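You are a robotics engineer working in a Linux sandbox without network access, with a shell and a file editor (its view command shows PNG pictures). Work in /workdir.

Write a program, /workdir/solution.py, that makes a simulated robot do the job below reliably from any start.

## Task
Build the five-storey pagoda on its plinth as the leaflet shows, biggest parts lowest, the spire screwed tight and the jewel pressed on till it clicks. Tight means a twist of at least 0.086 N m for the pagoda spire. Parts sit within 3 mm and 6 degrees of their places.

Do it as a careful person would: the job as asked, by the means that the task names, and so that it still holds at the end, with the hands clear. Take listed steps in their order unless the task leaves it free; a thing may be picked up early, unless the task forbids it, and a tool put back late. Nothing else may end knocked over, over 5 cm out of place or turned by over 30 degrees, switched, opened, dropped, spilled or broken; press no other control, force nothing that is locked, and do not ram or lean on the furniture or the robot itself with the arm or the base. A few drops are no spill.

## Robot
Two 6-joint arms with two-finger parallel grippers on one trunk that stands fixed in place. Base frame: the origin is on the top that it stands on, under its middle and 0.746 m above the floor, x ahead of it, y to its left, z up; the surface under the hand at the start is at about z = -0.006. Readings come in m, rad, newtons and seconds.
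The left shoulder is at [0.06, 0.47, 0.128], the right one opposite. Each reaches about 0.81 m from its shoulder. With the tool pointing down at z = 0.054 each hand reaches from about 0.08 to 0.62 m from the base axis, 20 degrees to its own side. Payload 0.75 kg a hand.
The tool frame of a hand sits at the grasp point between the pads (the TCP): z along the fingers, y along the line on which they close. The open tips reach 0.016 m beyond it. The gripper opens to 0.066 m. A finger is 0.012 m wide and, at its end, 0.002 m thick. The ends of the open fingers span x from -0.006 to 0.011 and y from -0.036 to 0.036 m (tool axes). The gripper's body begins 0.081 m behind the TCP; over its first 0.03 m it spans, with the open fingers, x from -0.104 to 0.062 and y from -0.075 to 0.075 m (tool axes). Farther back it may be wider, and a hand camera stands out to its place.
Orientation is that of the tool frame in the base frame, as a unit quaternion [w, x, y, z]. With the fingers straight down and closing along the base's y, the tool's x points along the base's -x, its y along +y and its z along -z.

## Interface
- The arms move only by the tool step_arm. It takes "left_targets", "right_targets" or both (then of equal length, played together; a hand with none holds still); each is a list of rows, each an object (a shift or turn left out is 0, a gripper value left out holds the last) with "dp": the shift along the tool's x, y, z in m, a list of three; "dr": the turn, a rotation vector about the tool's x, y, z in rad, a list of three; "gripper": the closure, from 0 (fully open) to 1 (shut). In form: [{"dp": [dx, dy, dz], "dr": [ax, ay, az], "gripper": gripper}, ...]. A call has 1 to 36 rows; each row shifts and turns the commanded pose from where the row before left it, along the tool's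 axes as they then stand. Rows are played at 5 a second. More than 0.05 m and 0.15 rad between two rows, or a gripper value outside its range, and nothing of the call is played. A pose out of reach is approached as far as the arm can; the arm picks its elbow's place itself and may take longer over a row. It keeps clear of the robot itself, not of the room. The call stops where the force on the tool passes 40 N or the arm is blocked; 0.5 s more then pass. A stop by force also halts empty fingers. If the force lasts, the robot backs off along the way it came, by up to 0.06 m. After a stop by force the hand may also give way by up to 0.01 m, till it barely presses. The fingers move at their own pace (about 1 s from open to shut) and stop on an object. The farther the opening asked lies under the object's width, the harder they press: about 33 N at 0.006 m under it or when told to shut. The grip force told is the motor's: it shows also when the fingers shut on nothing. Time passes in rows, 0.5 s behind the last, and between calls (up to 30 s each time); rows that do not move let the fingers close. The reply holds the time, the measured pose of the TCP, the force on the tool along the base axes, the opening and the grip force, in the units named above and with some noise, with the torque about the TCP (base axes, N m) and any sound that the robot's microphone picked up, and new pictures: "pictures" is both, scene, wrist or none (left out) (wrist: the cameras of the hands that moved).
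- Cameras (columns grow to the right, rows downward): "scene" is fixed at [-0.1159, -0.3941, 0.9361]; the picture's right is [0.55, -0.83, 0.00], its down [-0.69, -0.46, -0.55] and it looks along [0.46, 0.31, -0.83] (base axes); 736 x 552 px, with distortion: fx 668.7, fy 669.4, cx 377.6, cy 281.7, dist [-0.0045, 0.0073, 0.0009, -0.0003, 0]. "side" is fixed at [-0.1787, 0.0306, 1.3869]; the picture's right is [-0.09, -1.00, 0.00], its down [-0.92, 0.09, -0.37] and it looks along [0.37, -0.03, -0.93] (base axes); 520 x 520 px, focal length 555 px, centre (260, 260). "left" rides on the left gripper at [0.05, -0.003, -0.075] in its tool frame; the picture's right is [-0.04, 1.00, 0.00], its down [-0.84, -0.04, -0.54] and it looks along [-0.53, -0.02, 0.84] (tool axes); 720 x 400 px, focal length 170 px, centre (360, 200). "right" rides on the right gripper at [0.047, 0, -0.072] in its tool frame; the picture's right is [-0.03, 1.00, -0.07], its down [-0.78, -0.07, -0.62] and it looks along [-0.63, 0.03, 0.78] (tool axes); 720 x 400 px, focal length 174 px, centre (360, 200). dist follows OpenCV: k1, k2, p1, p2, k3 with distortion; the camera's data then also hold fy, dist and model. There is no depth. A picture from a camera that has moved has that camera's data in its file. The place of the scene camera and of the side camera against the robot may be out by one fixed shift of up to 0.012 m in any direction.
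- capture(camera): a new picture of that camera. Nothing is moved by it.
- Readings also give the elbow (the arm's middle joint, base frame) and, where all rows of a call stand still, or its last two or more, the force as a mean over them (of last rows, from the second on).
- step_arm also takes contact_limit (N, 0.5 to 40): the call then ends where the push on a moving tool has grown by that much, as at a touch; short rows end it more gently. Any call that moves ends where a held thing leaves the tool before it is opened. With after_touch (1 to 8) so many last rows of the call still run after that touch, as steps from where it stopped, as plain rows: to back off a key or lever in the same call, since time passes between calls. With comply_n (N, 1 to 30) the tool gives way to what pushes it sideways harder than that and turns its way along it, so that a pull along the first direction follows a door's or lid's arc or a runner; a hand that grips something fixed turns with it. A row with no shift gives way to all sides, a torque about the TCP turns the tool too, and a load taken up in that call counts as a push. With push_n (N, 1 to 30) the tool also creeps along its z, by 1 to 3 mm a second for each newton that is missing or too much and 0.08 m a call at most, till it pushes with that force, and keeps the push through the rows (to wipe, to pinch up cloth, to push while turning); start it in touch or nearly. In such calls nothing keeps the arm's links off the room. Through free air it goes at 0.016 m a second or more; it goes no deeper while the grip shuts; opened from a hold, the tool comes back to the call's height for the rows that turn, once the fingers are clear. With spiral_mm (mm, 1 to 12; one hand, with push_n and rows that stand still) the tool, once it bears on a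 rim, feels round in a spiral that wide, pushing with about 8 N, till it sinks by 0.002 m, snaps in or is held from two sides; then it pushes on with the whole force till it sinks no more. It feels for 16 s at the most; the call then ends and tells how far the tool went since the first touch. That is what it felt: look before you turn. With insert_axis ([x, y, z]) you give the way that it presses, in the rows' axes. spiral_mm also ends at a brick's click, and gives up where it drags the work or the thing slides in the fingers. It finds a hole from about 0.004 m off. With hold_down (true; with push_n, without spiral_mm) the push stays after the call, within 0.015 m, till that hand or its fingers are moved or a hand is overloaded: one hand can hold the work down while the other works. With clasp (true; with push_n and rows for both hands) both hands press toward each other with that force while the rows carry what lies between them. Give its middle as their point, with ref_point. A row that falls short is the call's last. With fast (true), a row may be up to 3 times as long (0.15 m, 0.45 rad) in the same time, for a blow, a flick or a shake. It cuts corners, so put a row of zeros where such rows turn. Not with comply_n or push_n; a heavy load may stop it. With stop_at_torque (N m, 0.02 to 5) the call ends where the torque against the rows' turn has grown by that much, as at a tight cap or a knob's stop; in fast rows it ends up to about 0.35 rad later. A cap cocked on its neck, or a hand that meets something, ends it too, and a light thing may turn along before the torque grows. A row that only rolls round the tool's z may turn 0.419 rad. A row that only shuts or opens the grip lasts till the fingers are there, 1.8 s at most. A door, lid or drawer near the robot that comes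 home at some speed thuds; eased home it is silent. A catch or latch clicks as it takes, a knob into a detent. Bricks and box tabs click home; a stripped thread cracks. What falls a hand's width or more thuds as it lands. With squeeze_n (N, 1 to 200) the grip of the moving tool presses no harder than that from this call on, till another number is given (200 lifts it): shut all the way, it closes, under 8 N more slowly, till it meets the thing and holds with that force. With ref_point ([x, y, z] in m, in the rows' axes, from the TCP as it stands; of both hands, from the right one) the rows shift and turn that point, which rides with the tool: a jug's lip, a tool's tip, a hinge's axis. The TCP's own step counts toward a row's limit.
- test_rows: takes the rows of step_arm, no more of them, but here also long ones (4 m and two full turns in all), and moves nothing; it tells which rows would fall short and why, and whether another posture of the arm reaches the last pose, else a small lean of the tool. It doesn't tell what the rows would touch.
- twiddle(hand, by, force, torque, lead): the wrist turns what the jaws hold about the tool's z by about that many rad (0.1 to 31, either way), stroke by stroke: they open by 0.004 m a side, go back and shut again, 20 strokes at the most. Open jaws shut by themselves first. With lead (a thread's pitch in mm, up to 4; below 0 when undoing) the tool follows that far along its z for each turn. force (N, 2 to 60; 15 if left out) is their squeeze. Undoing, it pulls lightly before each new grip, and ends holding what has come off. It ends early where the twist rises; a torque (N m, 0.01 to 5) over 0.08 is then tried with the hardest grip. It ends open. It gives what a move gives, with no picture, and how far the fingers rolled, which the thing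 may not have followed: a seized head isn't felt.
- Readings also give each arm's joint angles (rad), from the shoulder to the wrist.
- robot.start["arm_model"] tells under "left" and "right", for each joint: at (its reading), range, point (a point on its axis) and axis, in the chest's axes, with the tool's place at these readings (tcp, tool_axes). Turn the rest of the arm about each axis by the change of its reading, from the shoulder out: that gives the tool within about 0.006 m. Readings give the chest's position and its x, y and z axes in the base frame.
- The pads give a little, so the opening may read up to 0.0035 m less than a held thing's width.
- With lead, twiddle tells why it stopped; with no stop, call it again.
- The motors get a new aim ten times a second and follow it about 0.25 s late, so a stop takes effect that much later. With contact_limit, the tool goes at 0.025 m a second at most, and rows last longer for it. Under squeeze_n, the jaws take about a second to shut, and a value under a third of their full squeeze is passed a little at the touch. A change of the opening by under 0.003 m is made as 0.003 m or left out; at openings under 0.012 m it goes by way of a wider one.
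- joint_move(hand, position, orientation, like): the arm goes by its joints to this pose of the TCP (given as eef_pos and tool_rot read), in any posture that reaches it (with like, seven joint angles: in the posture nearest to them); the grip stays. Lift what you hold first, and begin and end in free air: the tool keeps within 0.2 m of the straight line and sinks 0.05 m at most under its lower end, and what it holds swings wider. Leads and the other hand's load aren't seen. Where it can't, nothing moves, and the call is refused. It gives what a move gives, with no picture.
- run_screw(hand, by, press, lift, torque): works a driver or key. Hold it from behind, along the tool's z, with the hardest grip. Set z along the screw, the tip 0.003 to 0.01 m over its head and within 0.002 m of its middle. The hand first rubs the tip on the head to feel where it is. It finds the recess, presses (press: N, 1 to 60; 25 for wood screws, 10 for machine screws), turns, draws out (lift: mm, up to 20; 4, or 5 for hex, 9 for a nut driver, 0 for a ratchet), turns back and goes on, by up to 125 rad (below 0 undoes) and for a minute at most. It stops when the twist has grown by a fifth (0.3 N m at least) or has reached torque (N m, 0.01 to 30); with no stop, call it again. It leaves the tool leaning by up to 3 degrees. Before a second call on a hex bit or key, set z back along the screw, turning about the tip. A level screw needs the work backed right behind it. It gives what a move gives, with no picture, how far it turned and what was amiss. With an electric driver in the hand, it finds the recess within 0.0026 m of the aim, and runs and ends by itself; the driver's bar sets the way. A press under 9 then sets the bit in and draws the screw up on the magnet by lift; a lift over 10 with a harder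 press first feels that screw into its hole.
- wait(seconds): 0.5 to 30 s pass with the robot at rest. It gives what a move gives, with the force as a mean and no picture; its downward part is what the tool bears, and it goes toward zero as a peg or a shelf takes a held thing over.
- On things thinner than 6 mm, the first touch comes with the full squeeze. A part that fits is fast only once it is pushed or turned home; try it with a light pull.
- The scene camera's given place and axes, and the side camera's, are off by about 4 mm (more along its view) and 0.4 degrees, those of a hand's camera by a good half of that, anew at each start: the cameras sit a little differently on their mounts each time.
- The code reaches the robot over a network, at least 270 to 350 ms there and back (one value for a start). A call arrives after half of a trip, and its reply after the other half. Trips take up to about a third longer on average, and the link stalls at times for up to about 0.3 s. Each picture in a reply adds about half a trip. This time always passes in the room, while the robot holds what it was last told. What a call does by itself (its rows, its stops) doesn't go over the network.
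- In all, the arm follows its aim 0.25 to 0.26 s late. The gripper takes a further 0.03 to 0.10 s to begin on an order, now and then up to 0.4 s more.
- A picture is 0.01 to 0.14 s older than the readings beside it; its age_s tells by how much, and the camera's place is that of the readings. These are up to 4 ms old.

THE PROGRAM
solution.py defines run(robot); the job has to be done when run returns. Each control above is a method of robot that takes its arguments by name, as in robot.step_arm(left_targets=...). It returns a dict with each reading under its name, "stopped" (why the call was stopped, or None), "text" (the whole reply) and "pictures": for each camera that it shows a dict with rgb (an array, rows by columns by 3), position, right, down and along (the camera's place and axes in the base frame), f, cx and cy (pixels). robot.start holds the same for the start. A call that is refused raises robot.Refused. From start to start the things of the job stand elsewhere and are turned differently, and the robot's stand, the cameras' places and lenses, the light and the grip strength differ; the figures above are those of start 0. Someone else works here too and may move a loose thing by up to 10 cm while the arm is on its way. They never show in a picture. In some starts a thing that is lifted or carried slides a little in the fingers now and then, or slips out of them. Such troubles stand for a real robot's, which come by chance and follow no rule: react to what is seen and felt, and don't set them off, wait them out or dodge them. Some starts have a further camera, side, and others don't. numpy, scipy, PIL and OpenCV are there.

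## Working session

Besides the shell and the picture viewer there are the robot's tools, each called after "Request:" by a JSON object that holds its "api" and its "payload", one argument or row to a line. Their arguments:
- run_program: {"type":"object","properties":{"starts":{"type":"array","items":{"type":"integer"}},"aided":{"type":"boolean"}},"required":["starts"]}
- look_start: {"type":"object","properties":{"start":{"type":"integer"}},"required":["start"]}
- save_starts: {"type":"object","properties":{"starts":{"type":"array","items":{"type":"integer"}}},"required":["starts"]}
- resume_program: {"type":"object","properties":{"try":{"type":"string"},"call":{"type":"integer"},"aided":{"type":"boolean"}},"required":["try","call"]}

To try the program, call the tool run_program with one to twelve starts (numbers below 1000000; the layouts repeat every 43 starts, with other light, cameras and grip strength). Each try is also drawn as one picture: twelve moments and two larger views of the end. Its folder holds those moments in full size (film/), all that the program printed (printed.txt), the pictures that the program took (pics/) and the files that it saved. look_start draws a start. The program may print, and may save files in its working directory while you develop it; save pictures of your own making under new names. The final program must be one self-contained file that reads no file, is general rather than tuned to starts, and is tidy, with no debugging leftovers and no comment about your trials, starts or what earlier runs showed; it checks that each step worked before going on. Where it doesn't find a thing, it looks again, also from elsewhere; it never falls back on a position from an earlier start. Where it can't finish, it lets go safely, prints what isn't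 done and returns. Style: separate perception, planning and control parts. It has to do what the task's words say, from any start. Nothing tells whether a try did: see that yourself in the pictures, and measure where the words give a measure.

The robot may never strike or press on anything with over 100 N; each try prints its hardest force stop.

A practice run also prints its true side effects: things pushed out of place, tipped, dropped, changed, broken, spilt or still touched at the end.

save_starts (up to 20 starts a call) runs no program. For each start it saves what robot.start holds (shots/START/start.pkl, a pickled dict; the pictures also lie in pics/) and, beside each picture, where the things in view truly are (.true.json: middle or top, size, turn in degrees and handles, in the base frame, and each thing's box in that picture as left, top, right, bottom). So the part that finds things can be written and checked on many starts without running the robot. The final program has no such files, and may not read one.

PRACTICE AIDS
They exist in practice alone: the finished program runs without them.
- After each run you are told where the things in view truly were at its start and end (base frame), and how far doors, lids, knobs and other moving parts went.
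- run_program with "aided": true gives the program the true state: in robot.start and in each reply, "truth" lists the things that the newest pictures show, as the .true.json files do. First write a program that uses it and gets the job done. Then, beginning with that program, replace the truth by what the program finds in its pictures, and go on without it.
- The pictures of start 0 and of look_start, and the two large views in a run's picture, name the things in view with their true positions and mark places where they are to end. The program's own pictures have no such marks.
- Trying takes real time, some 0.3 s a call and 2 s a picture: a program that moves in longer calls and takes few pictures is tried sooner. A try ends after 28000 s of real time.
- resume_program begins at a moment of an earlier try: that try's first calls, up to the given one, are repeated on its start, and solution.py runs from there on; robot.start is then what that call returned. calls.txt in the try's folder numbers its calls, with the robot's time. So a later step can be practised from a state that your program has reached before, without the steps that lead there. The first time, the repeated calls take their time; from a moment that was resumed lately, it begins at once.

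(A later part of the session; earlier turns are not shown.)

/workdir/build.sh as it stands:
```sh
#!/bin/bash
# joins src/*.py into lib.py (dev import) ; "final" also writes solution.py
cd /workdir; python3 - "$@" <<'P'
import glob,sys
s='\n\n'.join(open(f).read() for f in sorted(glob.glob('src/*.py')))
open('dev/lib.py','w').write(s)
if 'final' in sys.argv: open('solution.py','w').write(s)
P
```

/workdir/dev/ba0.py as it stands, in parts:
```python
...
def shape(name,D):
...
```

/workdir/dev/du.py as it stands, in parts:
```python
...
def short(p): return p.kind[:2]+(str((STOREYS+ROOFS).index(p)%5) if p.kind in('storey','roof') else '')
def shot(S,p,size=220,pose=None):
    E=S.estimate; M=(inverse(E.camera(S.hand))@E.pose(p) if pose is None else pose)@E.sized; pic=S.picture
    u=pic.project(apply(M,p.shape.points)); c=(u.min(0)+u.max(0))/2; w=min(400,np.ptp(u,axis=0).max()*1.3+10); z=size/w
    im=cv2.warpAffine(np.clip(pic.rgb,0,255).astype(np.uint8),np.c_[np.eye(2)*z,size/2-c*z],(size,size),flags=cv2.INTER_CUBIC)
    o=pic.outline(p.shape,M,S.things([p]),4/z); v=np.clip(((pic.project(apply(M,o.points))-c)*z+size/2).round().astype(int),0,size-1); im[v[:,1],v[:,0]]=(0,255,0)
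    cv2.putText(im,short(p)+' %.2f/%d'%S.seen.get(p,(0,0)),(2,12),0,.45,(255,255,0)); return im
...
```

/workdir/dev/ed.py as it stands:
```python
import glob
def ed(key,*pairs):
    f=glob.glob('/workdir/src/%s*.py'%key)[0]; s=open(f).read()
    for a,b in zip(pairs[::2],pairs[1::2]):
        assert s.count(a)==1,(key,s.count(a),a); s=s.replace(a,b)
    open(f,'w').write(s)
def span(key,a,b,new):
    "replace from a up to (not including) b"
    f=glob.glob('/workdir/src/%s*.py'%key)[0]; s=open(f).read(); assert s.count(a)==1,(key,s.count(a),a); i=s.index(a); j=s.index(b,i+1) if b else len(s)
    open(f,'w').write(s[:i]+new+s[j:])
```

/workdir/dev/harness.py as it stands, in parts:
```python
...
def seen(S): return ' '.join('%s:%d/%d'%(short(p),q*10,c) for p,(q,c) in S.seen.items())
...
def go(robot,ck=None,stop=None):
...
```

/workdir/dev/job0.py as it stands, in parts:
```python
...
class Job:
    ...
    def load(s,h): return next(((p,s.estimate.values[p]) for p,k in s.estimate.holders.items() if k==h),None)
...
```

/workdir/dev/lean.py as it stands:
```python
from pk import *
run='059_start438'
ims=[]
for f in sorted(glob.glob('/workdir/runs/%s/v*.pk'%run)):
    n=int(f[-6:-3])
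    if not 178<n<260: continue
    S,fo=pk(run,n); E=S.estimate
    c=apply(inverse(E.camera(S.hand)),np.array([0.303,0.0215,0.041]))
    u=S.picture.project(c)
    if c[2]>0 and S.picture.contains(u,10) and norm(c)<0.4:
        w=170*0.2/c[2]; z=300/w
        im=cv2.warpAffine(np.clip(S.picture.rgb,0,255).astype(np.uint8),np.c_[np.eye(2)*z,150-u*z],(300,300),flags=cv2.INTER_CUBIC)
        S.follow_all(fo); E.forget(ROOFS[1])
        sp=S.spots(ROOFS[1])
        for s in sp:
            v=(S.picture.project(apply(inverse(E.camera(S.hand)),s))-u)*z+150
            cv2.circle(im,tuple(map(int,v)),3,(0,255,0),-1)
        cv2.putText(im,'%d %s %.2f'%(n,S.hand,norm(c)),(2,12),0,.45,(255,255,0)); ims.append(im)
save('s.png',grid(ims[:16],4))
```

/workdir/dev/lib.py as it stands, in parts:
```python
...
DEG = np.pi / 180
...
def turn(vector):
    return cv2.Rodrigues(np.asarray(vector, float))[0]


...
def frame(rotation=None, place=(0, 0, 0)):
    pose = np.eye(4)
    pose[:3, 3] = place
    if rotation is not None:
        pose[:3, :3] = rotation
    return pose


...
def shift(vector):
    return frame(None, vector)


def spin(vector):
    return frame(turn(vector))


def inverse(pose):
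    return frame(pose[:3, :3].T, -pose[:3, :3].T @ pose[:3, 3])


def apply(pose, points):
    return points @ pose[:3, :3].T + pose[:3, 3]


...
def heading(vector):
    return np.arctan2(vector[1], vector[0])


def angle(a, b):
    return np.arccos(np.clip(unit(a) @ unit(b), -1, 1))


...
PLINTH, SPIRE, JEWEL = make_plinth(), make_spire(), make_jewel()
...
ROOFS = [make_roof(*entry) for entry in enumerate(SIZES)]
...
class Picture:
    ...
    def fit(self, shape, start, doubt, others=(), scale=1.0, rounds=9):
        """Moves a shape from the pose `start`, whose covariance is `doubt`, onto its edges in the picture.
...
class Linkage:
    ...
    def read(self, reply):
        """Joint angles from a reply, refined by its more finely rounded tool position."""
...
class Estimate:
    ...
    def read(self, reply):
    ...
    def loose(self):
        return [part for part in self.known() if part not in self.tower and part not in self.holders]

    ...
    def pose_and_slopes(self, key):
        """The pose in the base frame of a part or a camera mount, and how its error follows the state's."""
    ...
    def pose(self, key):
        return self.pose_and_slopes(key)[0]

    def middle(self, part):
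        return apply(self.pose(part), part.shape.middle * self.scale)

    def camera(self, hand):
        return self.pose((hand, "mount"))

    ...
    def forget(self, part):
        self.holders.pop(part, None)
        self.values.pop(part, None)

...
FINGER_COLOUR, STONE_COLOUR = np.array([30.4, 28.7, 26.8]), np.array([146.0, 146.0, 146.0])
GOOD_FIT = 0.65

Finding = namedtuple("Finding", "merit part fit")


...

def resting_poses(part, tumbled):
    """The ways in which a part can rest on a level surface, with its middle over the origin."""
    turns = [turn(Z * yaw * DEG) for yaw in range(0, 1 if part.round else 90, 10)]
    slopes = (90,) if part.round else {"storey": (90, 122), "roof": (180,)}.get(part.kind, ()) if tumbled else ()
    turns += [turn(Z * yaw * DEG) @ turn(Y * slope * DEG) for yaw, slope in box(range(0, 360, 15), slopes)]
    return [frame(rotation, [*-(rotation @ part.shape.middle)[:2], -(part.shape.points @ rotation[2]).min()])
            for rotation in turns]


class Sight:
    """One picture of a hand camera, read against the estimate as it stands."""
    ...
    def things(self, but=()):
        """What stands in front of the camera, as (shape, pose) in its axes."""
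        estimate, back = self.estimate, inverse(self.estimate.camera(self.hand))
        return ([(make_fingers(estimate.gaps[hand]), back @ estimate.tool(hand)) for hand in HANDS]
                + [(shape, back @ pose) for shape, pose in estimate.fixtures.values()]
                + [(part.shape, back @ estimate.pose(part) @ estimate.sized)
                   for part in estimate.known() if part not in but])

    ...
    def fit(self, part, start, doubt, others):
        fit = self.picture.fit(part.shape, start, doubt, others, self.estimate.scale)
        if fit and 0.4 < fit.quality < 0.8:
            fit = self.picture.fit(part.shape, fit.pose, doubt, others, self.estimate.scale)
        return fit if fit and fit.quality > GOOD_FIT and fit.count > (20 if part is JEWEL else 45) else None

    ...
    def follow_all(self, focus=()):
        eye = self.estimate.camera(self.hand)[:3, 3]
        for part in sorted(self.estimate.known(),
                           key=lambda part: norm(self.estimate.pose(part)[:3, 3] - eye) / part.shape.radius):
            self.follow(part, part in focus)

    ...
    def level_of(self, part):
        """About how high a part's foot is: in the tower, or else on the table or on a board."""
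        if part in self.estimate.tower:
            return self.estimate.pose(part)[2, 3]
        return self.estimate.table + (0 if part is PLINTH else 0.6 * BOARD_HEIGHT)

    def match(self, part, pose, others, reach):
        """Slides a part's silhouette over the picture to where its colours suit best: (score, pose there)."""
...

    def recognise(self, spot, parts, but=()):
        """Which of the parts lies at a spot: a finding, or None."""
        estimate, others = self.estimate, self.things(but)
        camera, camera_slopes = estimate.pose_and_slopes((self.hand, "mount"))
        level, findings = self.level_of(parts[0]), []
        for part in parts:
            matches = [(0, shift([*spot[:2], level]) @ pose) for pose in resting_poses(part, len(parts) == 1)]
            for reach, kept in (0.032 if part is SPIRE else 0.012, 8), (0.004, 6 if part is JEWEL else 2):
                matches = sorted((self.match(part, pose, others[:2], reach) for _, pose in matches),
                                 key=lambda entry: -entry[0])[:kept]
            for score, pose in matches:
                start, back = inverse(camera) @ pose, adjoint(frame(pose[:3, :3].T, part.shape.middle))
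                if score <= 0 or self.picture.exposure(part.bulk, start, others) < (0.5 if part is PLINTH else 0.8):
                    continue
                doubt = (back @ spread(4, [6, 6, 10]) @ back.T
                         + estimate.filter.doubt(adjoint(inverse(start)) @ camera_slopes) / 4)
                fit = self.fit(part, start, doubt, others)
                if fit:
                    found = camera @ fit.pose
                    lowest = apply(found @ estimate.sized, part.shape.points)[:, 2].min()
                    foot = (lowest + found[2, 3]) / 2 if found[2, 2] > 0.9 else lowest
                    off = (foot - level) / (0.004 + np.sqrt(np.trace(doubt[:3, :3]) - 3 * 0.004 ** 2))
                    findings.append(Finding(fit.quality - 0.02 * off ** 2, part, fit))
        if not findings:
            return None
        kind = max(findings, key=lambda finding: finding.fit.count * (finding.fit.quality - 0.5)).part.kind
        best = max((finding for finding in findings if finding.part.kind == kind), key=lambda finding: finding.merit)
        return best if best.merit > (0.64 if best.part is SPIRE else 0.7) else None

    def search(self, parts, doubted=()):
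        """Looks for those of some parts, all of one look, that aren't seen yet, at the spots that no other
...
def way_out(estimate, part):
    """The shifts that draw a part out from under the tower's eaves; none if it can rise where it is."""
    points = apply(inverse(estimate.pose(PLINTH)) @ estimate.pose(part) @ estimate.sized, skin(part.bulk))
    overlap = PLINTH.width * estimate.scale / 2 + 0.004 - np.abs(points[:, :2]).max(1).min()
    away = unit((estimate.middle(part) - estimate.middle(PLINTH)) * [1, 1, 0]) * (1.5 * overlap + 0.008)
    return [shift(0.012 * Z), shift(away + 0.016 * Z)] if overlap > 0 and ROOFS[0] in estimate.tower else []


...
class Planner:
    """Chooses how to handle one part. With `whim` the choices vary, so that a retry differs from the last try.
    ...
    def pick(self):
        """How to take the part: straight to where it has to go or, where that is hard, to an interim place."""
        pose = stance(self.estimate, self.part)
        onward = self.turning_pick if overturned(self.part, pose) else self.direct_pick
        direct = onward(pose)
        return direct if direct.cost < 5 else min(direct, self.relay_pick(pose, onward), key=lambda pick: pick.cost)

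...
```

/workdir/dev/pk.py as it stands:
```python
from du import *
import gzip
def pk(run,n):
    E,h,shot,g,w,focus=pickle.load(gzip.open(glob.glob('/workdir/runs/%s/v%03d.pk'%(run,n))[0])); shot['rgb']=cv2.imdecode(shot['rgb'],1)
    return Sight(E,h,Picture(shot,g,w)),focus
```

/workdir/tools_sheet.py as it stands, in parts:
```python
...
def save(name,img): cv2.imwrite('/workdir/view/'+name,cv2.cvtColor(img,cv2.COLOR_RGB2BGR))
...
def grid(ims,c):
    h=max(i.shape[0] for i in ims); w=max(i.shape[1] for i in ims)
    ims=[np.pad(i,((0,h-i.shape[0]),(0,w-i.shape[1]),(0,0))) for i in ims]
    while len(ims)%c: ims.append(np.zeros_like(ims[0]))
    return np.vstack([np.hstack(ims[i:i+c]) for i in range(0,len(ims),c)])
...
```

View /workdir/view/s.png

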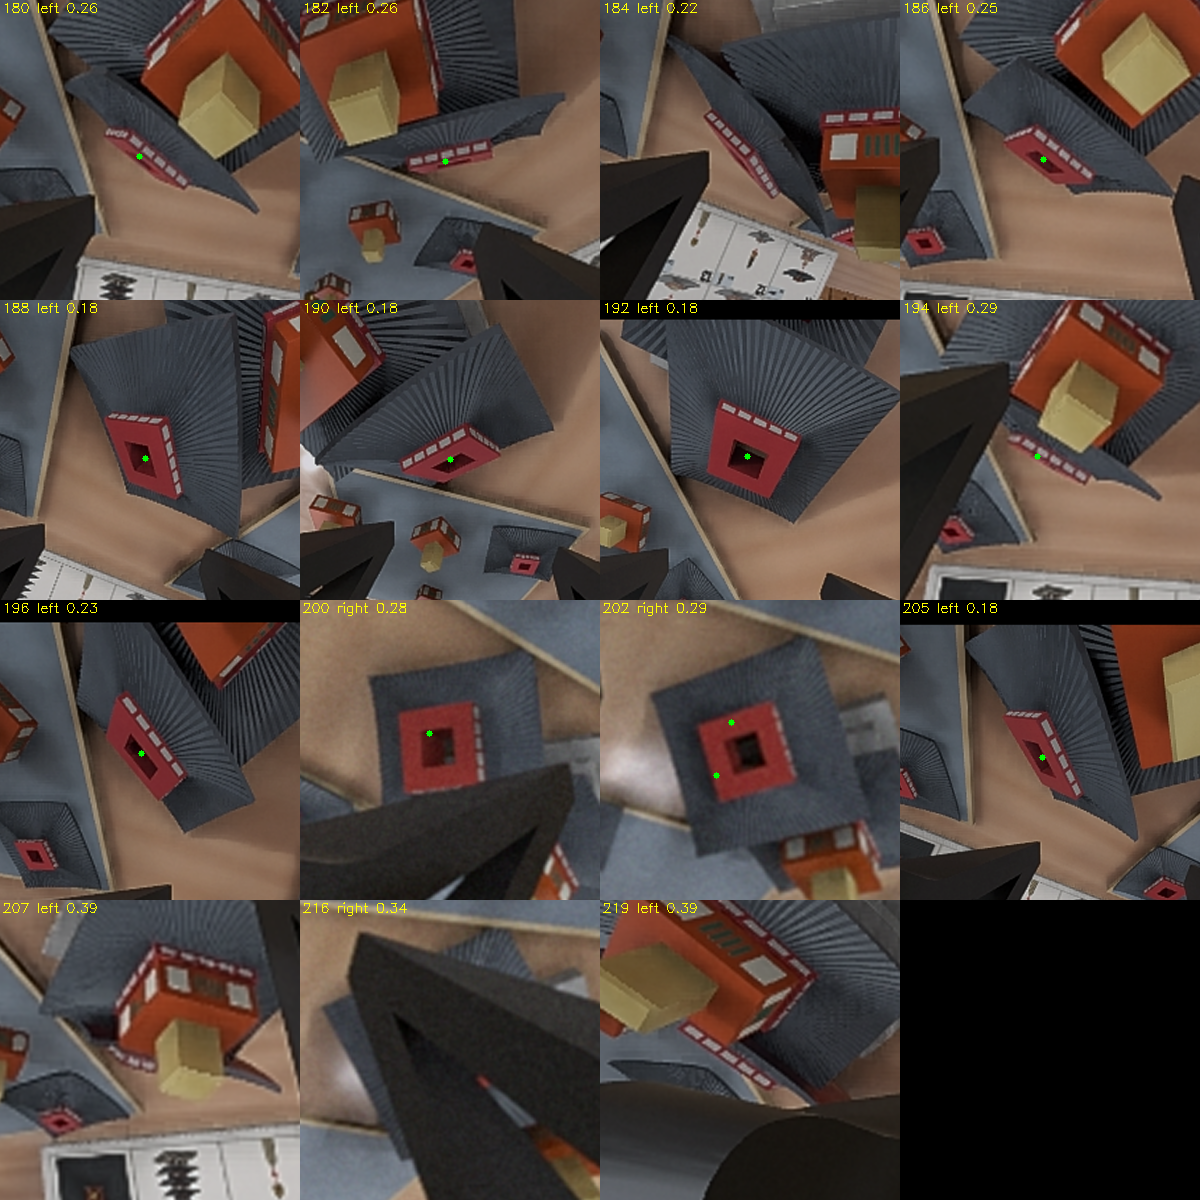

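```bash
cd /workdir && cp -r src dev/src_059 && cd dev && cat > e1.py <<'E'
from ed import *
ed('35','''    """The ways in which a part can rest on a level surface, with its middle over the origin."""
    turns = [turn(Z * yaw * DEG) for yaw in range(0, 1 if part.round else 90, 10)]
    slopes = (90,) if part.round else {"storey": (90, 122), "roof": (180,)}.get(part.kind, ()) if tumbled else ()
''','''    """The ways in which a part can rest on a level surface, with its middle over the origin. A tumbled roof may
    also lean on something."""
    turns = [turn(Z * yaw * DEG) for yaw in range(0, 1 if part.round else 90, 10)]
    slopes = (90,) if part.round else TUMBLED_SLOPES.get(part.kind, ()) if tumbled else ()
''','''GOOD_FIT = 0.65
''','''GOOD_FIT = 0.65
TUMBLED_SLOPES = {"storey": (90, 122), "roof": (20, 36, 52, 68, 112, 128, 144, 160, 180)}
''','''            matches = [(0, shift([*spot[:2], level]) @ pose) for pose in resting_poses(part, len(parts) == 1)]
''','''            matches = [(0, shift([*spot[:2], level] + drift * max(0, apply(pose, part.shape.middle)[2] - 0.02)
                                 * (part.kind == "roof")) @ pose) for pose in resting_poses(part, len(parts) == 1)]
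''','''        level, findings = self.level_of(parts[0]), []
''','''        level, findings = self.level_of(parts[0]), []
        drift = (camera[:3, 3] - spot) * [1, 1, 0] / (camera[2, 3] - spot[2])
''')
E
python3 e1.py && ../build.sh && cat > lean2.py <<'E'
from pk import *
run='059_start438'
ims=[]
for n in (180,182,184,186,188,190,192,194,196,200,202,205):
    S,fo=pk(run,n); E=S.estimate
    S.follow_all(fo); E.forget(ROOFS[1]); t=time.time()
    S.search([ROOFS[1]])
    p=ROOFS[1]
    print(n,S.seen.get(p),(E.middle(p)*1000,angle(E.pose(p)[:3,2],Z)/DEG,heading(E.pose(p)[:,2])/DEG) if p in E.values else None,'%.1fs'%(time.time()-t))
E
python3 lean2.py; grep -i "big pagoda roof" ../runs/059_start438/trace.txt | tail -1 | cut -c1-300; python3 - <<'E'
import sys; sys.path.insert(0,'/workdir/dev')
from harness import *
px,(job,)=pickle.load(gzip.open('/workdir/runs/059_start438/c257.ck'))
print(px.T['big pagoda roof'],px.T['pagoda plinth'])
E
```

```text
180 None None 1.5s
182 None None 1.3s
184 None None 0.1s
186 (np.float64(0.9578947368421052), np.float64(0.00012178383266473435)) (array([303.11,  22.14,  41.07]), np.float64(42.97047878704419), np.float64(-46.355215505763596)) 1.4s
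188 (np.float64(0.8536082474226805), np.float64(7.755093964747233e-07)) (array([303.37,  22.09,  40.54]), np.float64(42.63913643460576), np.float64(-46.92094839016398)) 1.3s
190 (np.float64(0.987468671679198), np.float64(3.0153195274623724e-06)) (array([302.71,  21.48,  40.33]), np.float64(41.92162375943677), np.float64(-45.518744022857206)) 1.4s
192 (np.float64(0.9947229551451188), np.float64(2.28430403728393e-05)) (array([302.79,  22.14,  41.14]), np.float64(42.54011546000153), np.float64(-46.72548321605271)) 1.7s
194 None None 1.0s
196 (np.float64(0.995702005730659), np.float64(3.6510245139709447e-06)) (array([302.65,  22.14,  41.43]), np.float64(42.5694720476067), np.float64(-46.89284062134607)) 1.3s
200 None None 1.3s
202 (np.float64(0.955585464333782), np.float64(0.0017104606898387016)) (array([303.6 ,  21.32,  42.39]), np.float64(43.35384463949203), np.float64(-44.91415632479214)) 2.3s
205 (np.float64(0.9430894308943089), np.float64(4.824042920286743e-06)) (array([303.28,  21.98,  40.43]), np.float64(42.54997725975614), np.float64(-46.81898500708128)) 1.2s
{'name': 'big pagoda roof', 'centre': [0.303, 0.024, 0.041], 'size': [0.111, 0.111, 0.019], 'yaw': -47.0, 'tilt': 43, 'foot_top_z': [-0.004, 0.085]} {'name': 'pagoda plinth', 'centre': [0.232, 0.07, 0.011], 'size': [0.122, 0.122, 0.029], 'yaw': -48.0, 'tilt': 0, 'foot_top_z': [-0.004, 0.025]}
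```

```bash
cd /workdir/dev && cat > lean3.py <<'E'
from pk import *
S,fo=pk('059_start438',192); E=S.estimate
S.follow_all(fo); p=ROOFS[1]; E.forget(p); S.search([p])
base=E.pose(p).copy(); P0=E.pose(PLINTH)
for flip in 0,1:
  for side in range(4):
    pose=P0@spin(Z*side*np.pi/2)@inverse(P0)@base
    if flip: pose=pose@shift(Z*0.008)@spin(X*np.pi)
    E.values[p]=pose
    t=time.time(); k=Planner(E,p,0).pick()
    print(flip,side,'head %.0f'%(heading(E.middle(p)-E.middle(PLINTH))/DEG),k.hand,round(k.cost,1),k.hand and ((pose@k.grip)[:3,2],(pose@k.grip)[:3,1],k.interim is not None),len(way_out(E,p)),'%.0fs'%(time.time()-t))
E
python3 lean3.py; cat > ../solution.py <<'E'
import sys; sys.path.insert(0,'/workdir/dev')
from harness import *
def run(robot): go(robot,ck='059_start438/c177',stop='medium storey')
E
```

```text
0 0 head -33 right 1.6 (array([-0.32,  0.34, -0.89]), array([ 0.73,  0.68, -0.  ]), False) 2 0s
0 1 head 57 left 0.9 (array([-0.49, -0.46, -0.74]), array([ 0.54,  0.5 , -0.68]), False) 2 0s
0 2 head 147 left 1.2 (array([ 0.46, -0.49, -0.74]), array([ 0.51, -0.54,  0.68]), False) 2 0s
0 3 head -123 right 1.7 (array([ 0.34,  0.32, -0.89]), array([ 0.68, -0.73, -0.  ]), False) 2 0s
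1 0 head -31 right 2.5 (array([-0.08,  0.08, -0.99]), array([-0.73, -0.68,  0.  ]), True) 2 0s
1 1 head 59 left 2.5 (array([-0.08, -0.08, -0.99]), array([ 0.68, -0.73, -0.  ]), True) 2 0s
1 2 head 149 left 2.4 (array([ 0.08, -0.08, -0.99]), array([ 0.73,  0.68, -0.  ]), True) 2 0s
1 3 head -121 right 2.4 (array([ 0.08,  0.08, -0.99]), array([-0.68,  0.73,  0.  ]), True) 2 0s
```

Request:
{"api": "resume_program", "payload": {
  "try": "059_start438",
  "call": 177,
  "aided": true
}}

```text
start 438: the program ran to its end; ended at 578 s after 48 calls; force stops 0; side effects: none; picture: runs/060_start438/film.png
truly, at the start (base frame, m): pagoda plinth middle [0.232, 0.07, 0.011], turned -48.0 degrees; biggest pagoda storey middle [0.17, -0.197, 0.028], turned -4.0 degrees; biggest pagoda roof middle [0.282, 0.241, 0.013], turned 94.0 degrees; big pagoda storey middle [0.424, -0.19, 0.028], turned 63.0 degrees; big pagoda roof middle [0.416, 0.383, 0.013], turned -1.0 degrees; medium pagoda storey middle [0.199, -0.106, 0.028], turned 177.0 degrees; medium pagoda roof middle [0.421, 0.199, 0.013], turned -3.0 degrees; small pagoda storey middle [0.304, -0.098, 0.028], turned -136.0 degrees; small pagoda roof middle [0.238, 0.4, 0.013], turned -131.0 degrees; smallest pagoda storey middle [0.308, -0.237, 0.029], turned -107.0 degrees; smallest pagoda roof middle [0.404, -0.099, 0.013], turned 99.0 degrees; pagoda spire middle [0.299, -0.307, 0.012], turned 1.0 degrees; spire jewel middle [0.2, -0.325, 0.002], turned -71.0 degrees; storey board middle [0.32, -0.177, 0.004], turned -90.0 degrees; roof board middle [0.362, 0.306, 0.0], turned -96.0 degrees; pagoda leaflet middle [0.603, 0.031, 0.129], turned -97.0 degrees
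truly, at the end (base frame, m): pagoda plinth middle [0.232, 0.07, 0.011], turned -48.0 degrees; biggest pagoda storey middle [0.232, 0.07, 0.044], turned 43.0 degrees; biggest pagoda roof middle [0.232, 0.07, 0.054], turned 133.0 degrees; big pagoda storey middle [0.232, 0.071, 0.088], turned 43.0 degrees; big pagoda roof middle [0.232, 0.07, 0.094], turned 43.0 degrees; medium pagoda storey middle [0.198, -0.109, 0.028], turned 178.0 degrees; medium pagoda roof middle [0.421, 0.199, 0.013], turned -3.0 degrees; small pagoda storey middle [0.303, -0.1, 0.028], turned -135.0 degrees; small pagoda roof middle [0.238, 0.4, 0.013], turned -131.0 degrees; smallest pagoda storey middle [0.308, -0.239, 0.029], turned -107.0 degrees; smallest pagoda roof middle [0.403, -0.101, 0.013], turned 99.0 degrees; pagoda spire middle [0.299, -0.31, 0.012], turned 2.0 degrees; spire jewel middle [0.2, -0.325, 0.002], turned -71.0 degrees; storey board middle [0.32, -0.179, 0.004], turned -90.0 degrees; roof board middle [0.362, 0.306, 0.0], turned -96.0 degrees; pagoda leaflet middle [0.603, 0.031, 0.129], turned -97.0 degrees
180 Trying to put the big roof on: the big roof is not where it was.
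225 calls 2 min cpu 11 s 249 MB
```

```bash
cd /workdir && cut -c1-220 runs/060_start438/say.txt; sed -n 170,200p runs/060_start438/calls.txt | cut -c1-150
```

```text
177 STEP put the big roof on 0 t None
177 pick (np.float64(0.7), 'left', 0, 63, False)
180 look l ro0:9/2 ro2:9/1 ro4:10/0 st2:9/0 | ro1[-54.4  10.1 115.3] 1/43 UNSEEN
180 search st2[-0.3 -2.5  0.7] 0/0 st3[ 1.2 -4.3 -1.7] 1/0 ro2[-0.6 -2.4  0.8] 0/0 ro4[ 0.5 -1.8  0.9] 0/0 | not st4 ro1 ro3
180 PRINT Trying to put the big roof on: the big roof is not where it was.
180 STEP free the hands t 457.0
182 STEP put the big roof on 1 t 465.1
184 look l ro0:7/1 pl:10/0 st1:9/0 ro2:8/0 ro3:8/1 ro4:10/0 st2:9/1 st3:9/0 st4:8/0 | st1[-0.  -2.3 -0.2] 0/0
186 look l ro0:7/3 pl:9/5 ro2:10/1 st1:10/0 ro4:10/0 st2:8/0 st3:8/0 | st1[-0.1 -2.3 -0.2] 0/0
188 look l ro0:8/1 pl:10/1 ro2:7/0 ro4:8/0 st3:9/0 |  UNSEEN
188 search | not ro1
190 look l ro0:8/1 st1:9/2 ro2:10/0 ro4:9/0 st2:9/0 st3:8/0 sp:9/0 st4:8/0 |
190 search st2[-0.2 -2.5  0.4] 0/0 st3[ 0.5 -2.6  0.4] 1/0 st4[ 0.8 -2.   1.2] 1/0 ro2[-0.5 -2.5  0.6] 0/0 ro4[ 0.5 -1.9  0.7] 0/0 | not ro1 ro3
192 look l st1:9/0 ro4:9/0 ro2:9/0 st3:9/0 |  UNSEEN
192 search ro1[ 0.4 -2.  -0.5] 43/43 | not
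194 look l ro0:9/0 ro1:9/4 st1:9/0 ro4:9/0 st2:8/0 st3:8/0 | ro1[ 0.1 -2.1 -0.2] 43/43
194 search ro1[ 0.1 -2.1 -0.2] 43/43 | not
194 pick (np.float64(2.0), 'right', 15, 63, False)
198 look r ro1:9/1 ro4:9/0 ro2:9/0 st3:7/1 | ro1[-0.  -1.9  0. ] 43/43
198 search st3[ 0.6 -2.5  0.3] 1/0 ro1[-0.  -1.9  0. ] 43/43 ro2[-0.4 -2.5  0.6] 0/0 ro4[ 0.6 -1.9  0.6] 0/0 | not st2 st4 ro3
199 settle [ 0.  -0.9  1.1  7.6  2.  -9.4] b 0.2
200 look r ro1:9/0 ro4:9/0 ro2:8/0 st3:7/0 | ro1[-0.  -1.9 -0. ] 43/43
200 search st3[ 0.6 -2.5  0.3] 1/0 ro1[-0.  -1.9 -0. ] 43/43 ro2[-0.4 -2.5  0.5] 0/0 ro4[ 0.5 -1.9  0.6] 0/0 | not st2 st4 ro3
203 settle [ 0.7 -0.2 -0.  -1.   0.1 -1.7] b -0.2
206 settle [  1.1   0.2  -0.5  15.9 -10.   -8.2] b -3.2
207 settle [ 1.8  0.4  1.6  4.  -5.  -0.3] b -2.1
209 look r ro1:8/3 ro4:9/10 ro2:9/2 | ro1[-0.4 -1.3 -0.1] 43/44
209 held [  0.5  -0.   -0.8 -11.7   6.4   1.9] gap -0.8
211 look r ro1:8/0 ro0:8/4 ro4:9/4 st1:9/1 ro2:9/0 | ro1[-0.3 -1.6  0. ] 0/0 st1[-0.2 -2.2 -0.2] 0/0
213 settle [ 0.2  1.   0.4  9.9 -0.3  3.3] b -1.5
214 look r ro1:9/0 ro2:9/0 ro4:9/5 | ro1[-0.  -1.9 -0.3] 1/0
215 settle [-0.1 -0.  -0.6  5.6  1.9  0.5] b -1.3
217 lower [  0.    0.3 -23.2   6.5   0.8   0.1] b -0.9
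222 lower [-0.7  0.2  0.1 -4.   2.9  2.3] b 1.0
225 look r ro1:9/1 ro0:9/0 pl:9/1 st1:10/3 ro2:9/1 ro4:9/2 st3:9/6 | ro1[ 0.3 -1.3 -1.1] 0/0
225 STEP put the medium storey on 0 t 577.6
170 432.3 s step_arm
171 433.6 s step_arm
172 435.5 s step_arm
173 438.6 s step_arm
174 439.6 s step_arm
175 447.9 s step_arm
176 449.3 s step_arm
177 452.7 s step_arm
178 454.5 s step_arm
179 456.0 s step_arm
180 457.0 s step_arm
181 460.3 s step_arm
182 465.1 s step_arm
183 471.1 s step_arm
184 472.1 s step_arm
185 477.6 s step_arm
186 478.6 s step_arm
187 486.2 s step_arm
188 487.2 s step_arm
189 491.9 s step_arm
190 493.0 s step_arm
191 497.4 s step_arm
192 498.4 s step_arm
193 506.6 s step_arm
194 507.6 s step_arm
195 509.6 s step_arm
196 515.5 s step_arm
197 523.0 s step_arm
198 524.0 s step_arm
199 527.0 s step_arm
200 528.1 s step_arm
```

View /workdir/runs/060_start438/film.png

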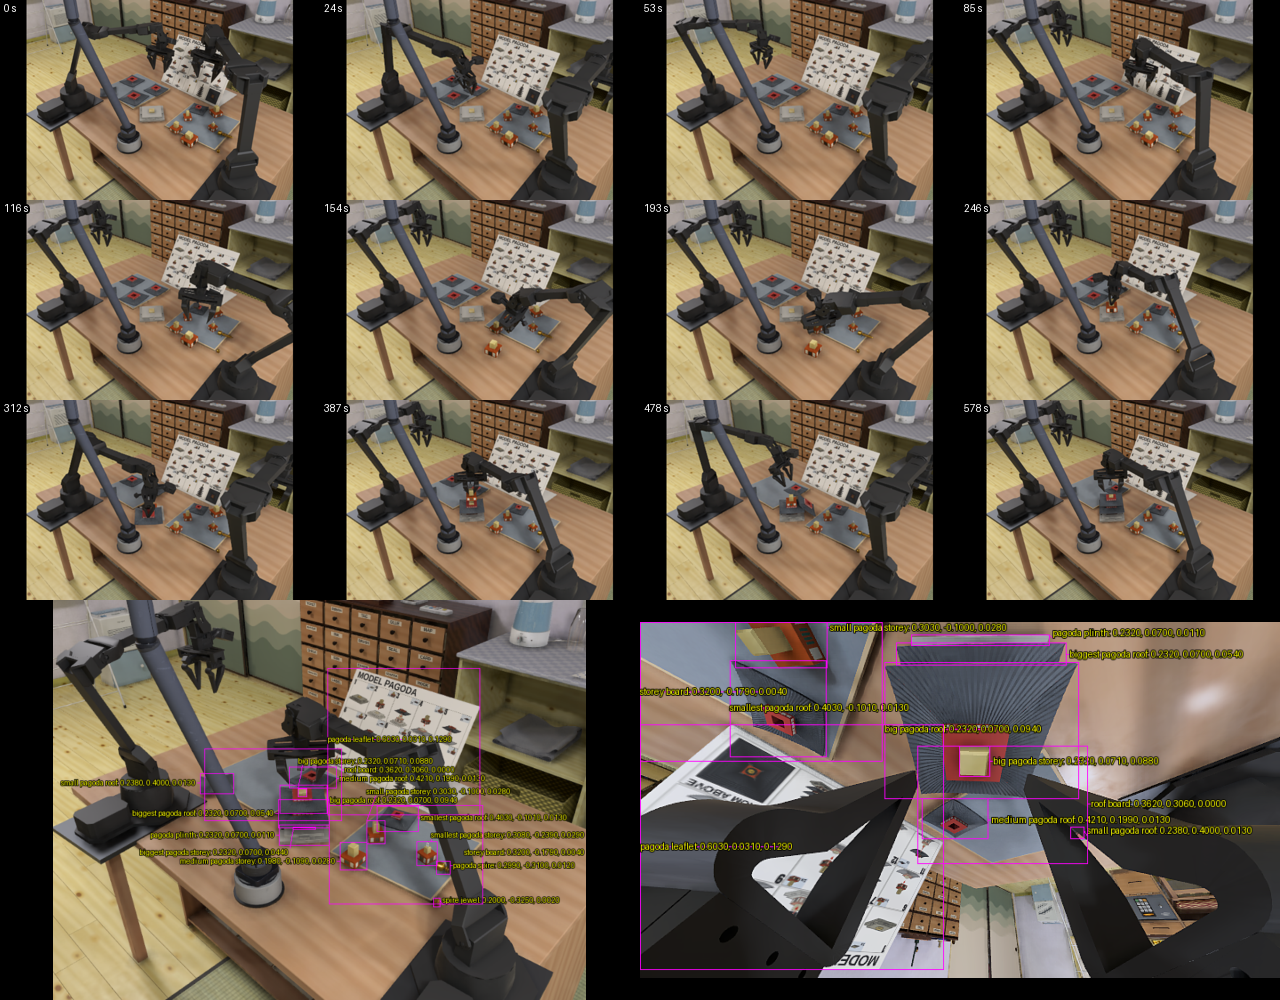

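```bash
cd /workdir/dev && cat > lean4.py <<'E'
from pk import *
import copy
from multiprocessing import Pool
NEW=lib.TUMBLED_SLOPES['roof']
def one(f):
    run,n=f.split('/')[-2],int(f[-6:-3]); out=[]
    try: S,fo=pk(run,n)
    except Exception as e: return []
    S.follow_all(fo); E0=S.estimate
    c=[p for p in ROOFS if p in E0.loose() and p in S.seen and S.seen[p][0]>.8]
    c.sort(key=lambda p:E0.pose(p)[2,2]+norm(E0.middle(p)-E0.camera(S.hand)[:3,3]))
    for p in c[:1]:
        r=[]
        for sl in (180,),NEW:
            lib.TUMBLED_SLOPES['roof']=sl
            E=pickle.loads(pickle.dumps(E0)); T=Sight(E,S.hand,S.picture); E.forget(p); T.search([p])
            r.append('-' if p not in E.values else 'ok' if norm(E.middle(p)-E0.middle(p))<.008 and angle(E.pose(p)[:3,2],E0.pose(p)[:3,2])<8*DEG else 'BAD')
        out.append((E0.pose(p)[2,2]>0,*r,run,n))
    return out
fs=sorted(glob.glob('/workdir/runs/059_*/v[01]*.pk'))[::5]+sorted(glob.glob('/workdir/runs/05[05]_*/v*.pk'))[::2]
print(len(fs))
with Pool(os.cpu_count()) as P: R=sum(P.map(one,fs,4),[])
print(Counter(r[:3] for r in R)); print([r for r in R if r[1]!=r[2]])
E
nproc; time python3 lean4.py
```

```text
2
213
Counter({(np.True_, '-', '-'): 65, (np.True_, 'ok', 'ok'): 59, (np.True_, 'ok', '-'): 11, (np.False_, 'ok', 'ok'): 5, (np.False_, '-', '-'): 2, (np.True_, 'BAD', 'BAD'): 1, (np.False_, '-', 'ok'): 1})
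[(np.True_, 'ok', '-', '059_start417', 150), (np.True_, 'ok', '-', '059_start428', 71), (np.True_, 'ok', '-', '059_start436', 23), (np.True_, 'ok', '-', '059_start436', 74), (np.True_, 'ok', '-', '059_start437', 111), (np.True_, 'ok', '-', '059_start438', 96), (np.True_, 'ok', '-', '059_start441', 21), (np.True_, 'ok', '-', '059_start441', 71), (np.True_, 'ok', '-', '055_start403', 108), (np.True_, 'ok', '-', '055_start410', 58), (np.True_, 'ok', '-', '055_start410', 122), (np.False_, '-', 'ok', '055_start410', 144)]
real	2m27.728s
user	4m42.108s
sys	0m4.022s
```

```bash
cd /workdir/dev && cat > e2.py <<'E'
from ed import *
span('35','TUMBLED_SLOPES = ','\nFinding = ','''LEANING = 20, 36, 52, 68, 112, 128, 144, 160
TUMBLED_SLOPES = {"plinth": [(0,)], "storey": [(0, 90, 122)], "roof": [(0, 180), LEANING],
                  "spire": [(0, 90)], "jewel": [(0, 90)]}  # in degrees; each group is tried by itself
''')
span('35','def resting_poses','    return [frame(rotation','''def resting_poses(part, slopes):
    """A part on level ground at some slopes and all ways round, with its middle over the origin."""
    turns = [turn(Z * yaw * DEG) @ turn(Y * slope * DEG) for slope in slopes
             for yaw in (range(0, 360, 15) if slope else range(0, 1 if part.round else 90, 10))]
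''')
span('35','    def recognise','                start, back = inverse(camera) @ pose','''    def likely_poses(self, spot, part, tumbled, others):
        """The poses of a part near a spot that suit the picture's colours best. A roof that leans on something
        is higher than the spot, and so nearer to the camera."""
        to_camera = self.estimate.camera(self.hand)[:3, 3] - spot
        nearer = to_camera * [1, 1, 0] / to_camera[2] * (part.kind == "roof")
        for slopes in TUMBLED_SLOPES[part.kind] if tumbled else [(0,)]:
            matches = [(0, shift([*spot[:2], self.level_of(part)] + nearer * max(0, pose[2, 3] - 0.02)) @ pose)
                       for pose in resting_poses(part, slopes)]
            for reach, kept in (0.032 if part is SPIRE else 0.012, 8), (0.004, 6 if part is JEWEL else 2):
                matches = sorted((self.match(part, pose, others, reach) for _, pose in matches),
                                 key=lambda entry: -entry[0])[:kept]
            yield from (pose for score, pose in matches if score > 0)

    def recognise(self, spot, parts, but=()):
        """Which of the parts lies at a spot: a finding, or None."""
        estimate, others = self.estimate, self.things(but)
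        camera, camera_slopes = estimate.pose_and_slopes((self.hand, "mount"))
        level, findings = self.level_of(parts[0]), []
        for part in parts:
            for pose in self.likely_poses(spot, part, len(parts) == 1, others[:2]):
''')
ed('35','if score <= 0 or self.picture.exposure','if self.picture.exposure')
E
python3 e2.py && ../build.sh && sed -i 's/for sl in (180,),NEW:/for sl in [(0,180)],NEW:/' lean4.py && python3 lean2.py | cut -c1-200 && python3 lean4.py; awk 'length>120' ../src/*.py
```

```text
180 (np.float64(0.78), np.float64(7.674987680249757e-05)) (array([304.26,  21.73,  40.08]), np.float64(43.63494982352951), np.float64(-46.05776904262856)) 1.4s
182 None None 1.3s
184 None None 0.1s
186 (np.float64(0.9281045751633987), np.float64(3.764374310452988e-05)) (array([303.08,  22.23,  41.06]), np.float64(42.93815995888491), np.float64(-46.4657472855086)) 1.3s
188 (np.float64(0.8345323741007193), np.float64(4.6093694469894573e-07)) (array([303.3 ,  22.07,  40.66]), np.float64(42.58339880220195), np.float64(-46.88746807536972)) 1.3s
190 (np.float64(0.9713930348258707), np.float64(2.224111859382302e-06)) (array([302.71,  21.51,  40.37]), np.float64(41.906696431610015), np.float64(-45.45917124299496)) 1.5s
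192 (np.float64(0.9973776223776224), np.float64(2.161194384141754e-05)) (array([302.79,  22.14,  41.11]), np.float64(42.5368816157876), np.float64(-46.79739647423711)) 1.6s
194 None None 1.1s
196 (np.float64(0.9914407988587732), np.float64(2.3038266791874954e-05)) (array([302.65,  22.16,  41.49]), np.float64(42.63273953211307), np.float64(-46.87572160799503)) 1.4s
200 None None 1.1s
202 (np.float64(0.9554054054054054), np.float64(0.0008945759166833751)) (array([303.5 ,  21.61,  42.03]), np.float64(43.049828077235546), np.float64(-45.08908000027123)) 2.3s
205 (np.float64(0.9459459459459458), np.float64(6.831649992651748e-07)) (array([303.26,  21.97,  40.49]), np.float64(42.5822075670804), np.float64(-46.84504783025814)) 1.5s
213
Counter({(np.True_, 'ok', 'ok'): 70, (np.True_, '-', '-'): 65, (np.False_, 'ok', 'ok'): 4, (np.True_, 'BAD', 'BAD'): 1, (np.False_, 'ok', 'BAD'): 1, (np.False_, '-', 'BAD'): 1, (np.False_, '-', '-'): 1, (np.False_, '-', 'ok'): 1})
[(np.False_, 'ok', 'BAD', '055_start407', 70), (np.False_, '-', 'BAD', '055_start407', 79), (np.False_, '-', 'ok', '055_start410', 144)]
```

```bash
cd /workdir/dev && cat > lean5.py <<'E'
from pk import *
F=lib.Finding; log=[]
def G(m,p,f): log.append((m,p,f)); return F(m,p,f)
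lib.Finding=G
ims=[]
for run,n in ('055_start407',70),('055_start407',79),('055_start410',144):
    S,fo=pk(run,n); S.follow_all(fo); E=S.estimate
    p=[p for p in ROOFS if p in E.loose() and E.pose(p)[2,2]<0][0]
    print(run,n,short(p),E.middle(p)*1000,angle(E.pose(p)[:3,2],Z)/DEG,S.seen[p]); ims.append(shot(S,p,300))
    E.forget(p); S.seen.pop(p); log.clear(); C=E.camera(S.hand); S.search([p])
    for m,_,f in log: print('   %.2f q %.2f n %d'%(m,f.quality,f.count),apply(C@f.pose,p.shape.middle)*1000,angle((C@f.pose)[:3,2],Z)/DEG)
    ims.append(shot(S,p,300))
save('s.png',grid(ims,2))
E
python3 lean5.py
```

```text
055_start407 70 ro4 [ 97.08 180.72  -3.48] 179.05127729398674 (np.float64(1.0), np.float64(1.2063247367386083))
   0.97 q 1.00 n 93 [ 96.82 180.93  -2.04] 179.37342022079537
   0.97 q 1.00 n 90 [ 96.74 181.02  -1.85] 179.3345189983167
   0.98 q 1.00 n 81 [ 97.43 179.32   3.89] 164.17911336942277
   0.94 q 0.96 n 90 [ 98.25 180.69   4.32] 166.37961783906186
055_start407 79 ro4 [ 97.14 181.    -1.92] 179.64721137730936 (np.float64(0.9743589743589743), np.float64(2.4503036514336087))
   0.74 q 0.74 n 276 [ 98.89 182.82   9.57] 161.43958917592894
055_start410 144 ro2 [317.72 -69.36   4.85] 166.6801199540384 (np.float64(1.0), np.float64(20.736198018504925))
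   0.98 q 1.00 n 201 [318.27 -69.04   5.55] 166.2256594717621
```

View /workdir/view/s.png

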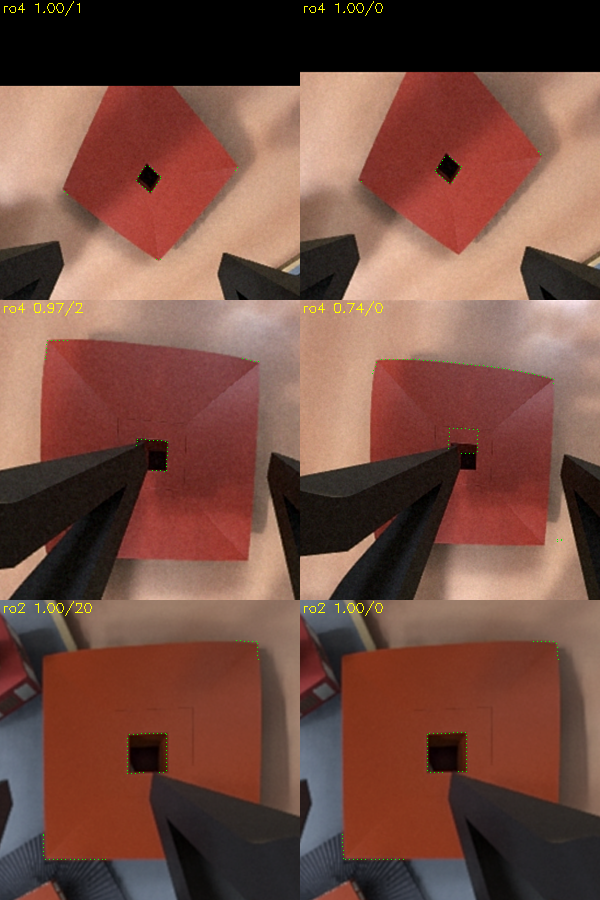

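```bash
cd /workdir/dev && cat > e3.py <<'E'
from ed import *
ed('35','''                    findings.append(Finding(fit.quality - 0.02 * off ** 2, part, fit))
''','''                    leaning = part.kind == "roof" and abs(pose[2, 2]) < 0.99
                    findings.append(Finding(fit.quality - 0.02 * off ** 2 - 0.06 * leaning, part, fit))
''')
E
python3 e3.py && ../build.sh && python3 lean2.py | cut -c1-100 && python3 lean4.py; cd .. && ./build.sh final && python3 -c "import ast;ast.parse(open('solution.py').read())" && wc -l solution.py; python3 -m pyflakes solution.py 2>&1 | head
```

```text
180 None None 1.2s
182 None None 1.2s
184 None None 0.1s
186 (np.float64(0.9281045751633987), np.float64(3.764374310452988e-05)) (array([303.08,  22.23,  41.
188 (np.float64(0.8345323741007193), np.float64(4.6093694469894573e-07)) (array([303.3 ,  22.07,  40
190 (np.float64(0.9713930348258707), np.float64(2.224111859382302e-06)) (array([302.71,  21.51,  40.
192 (np.float64(0.9973776223776224), np.float64(2.161194384141754e-05)) (array([302.79,  22.14,  41.
194 None None 1.1s
196 (np.float64(0.9914407988587732), np.float64(2.3038266791874954e-05)) (array([302.65,  22.16,  41
200 None None 1.1s
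202 (np.float64(0.9554054054054054), np.float64(0.0008945759166833751)) (array([303.5 ,  21.61,  42.
205 (np.float64(0.9459459459459458), np.float64(6.831649992651748e-07)) (array([303.26,  21.97,  40.
213
Counter({(np.True_, 'ok', 'ok'): 70, (np.True_, '-', '-'): 65, (np.False_, 'ok', 'ok'): 5, (np.False_, '-', '-'): 2, (np.True_, 'BAD', 'BAD'): 1, (np.False_, '-', 'ok'): 1})
[(np.False_, '-', 'ok', '055_start410', 144)]
2313 solution.py
python3.13: No module named pyflakes
```

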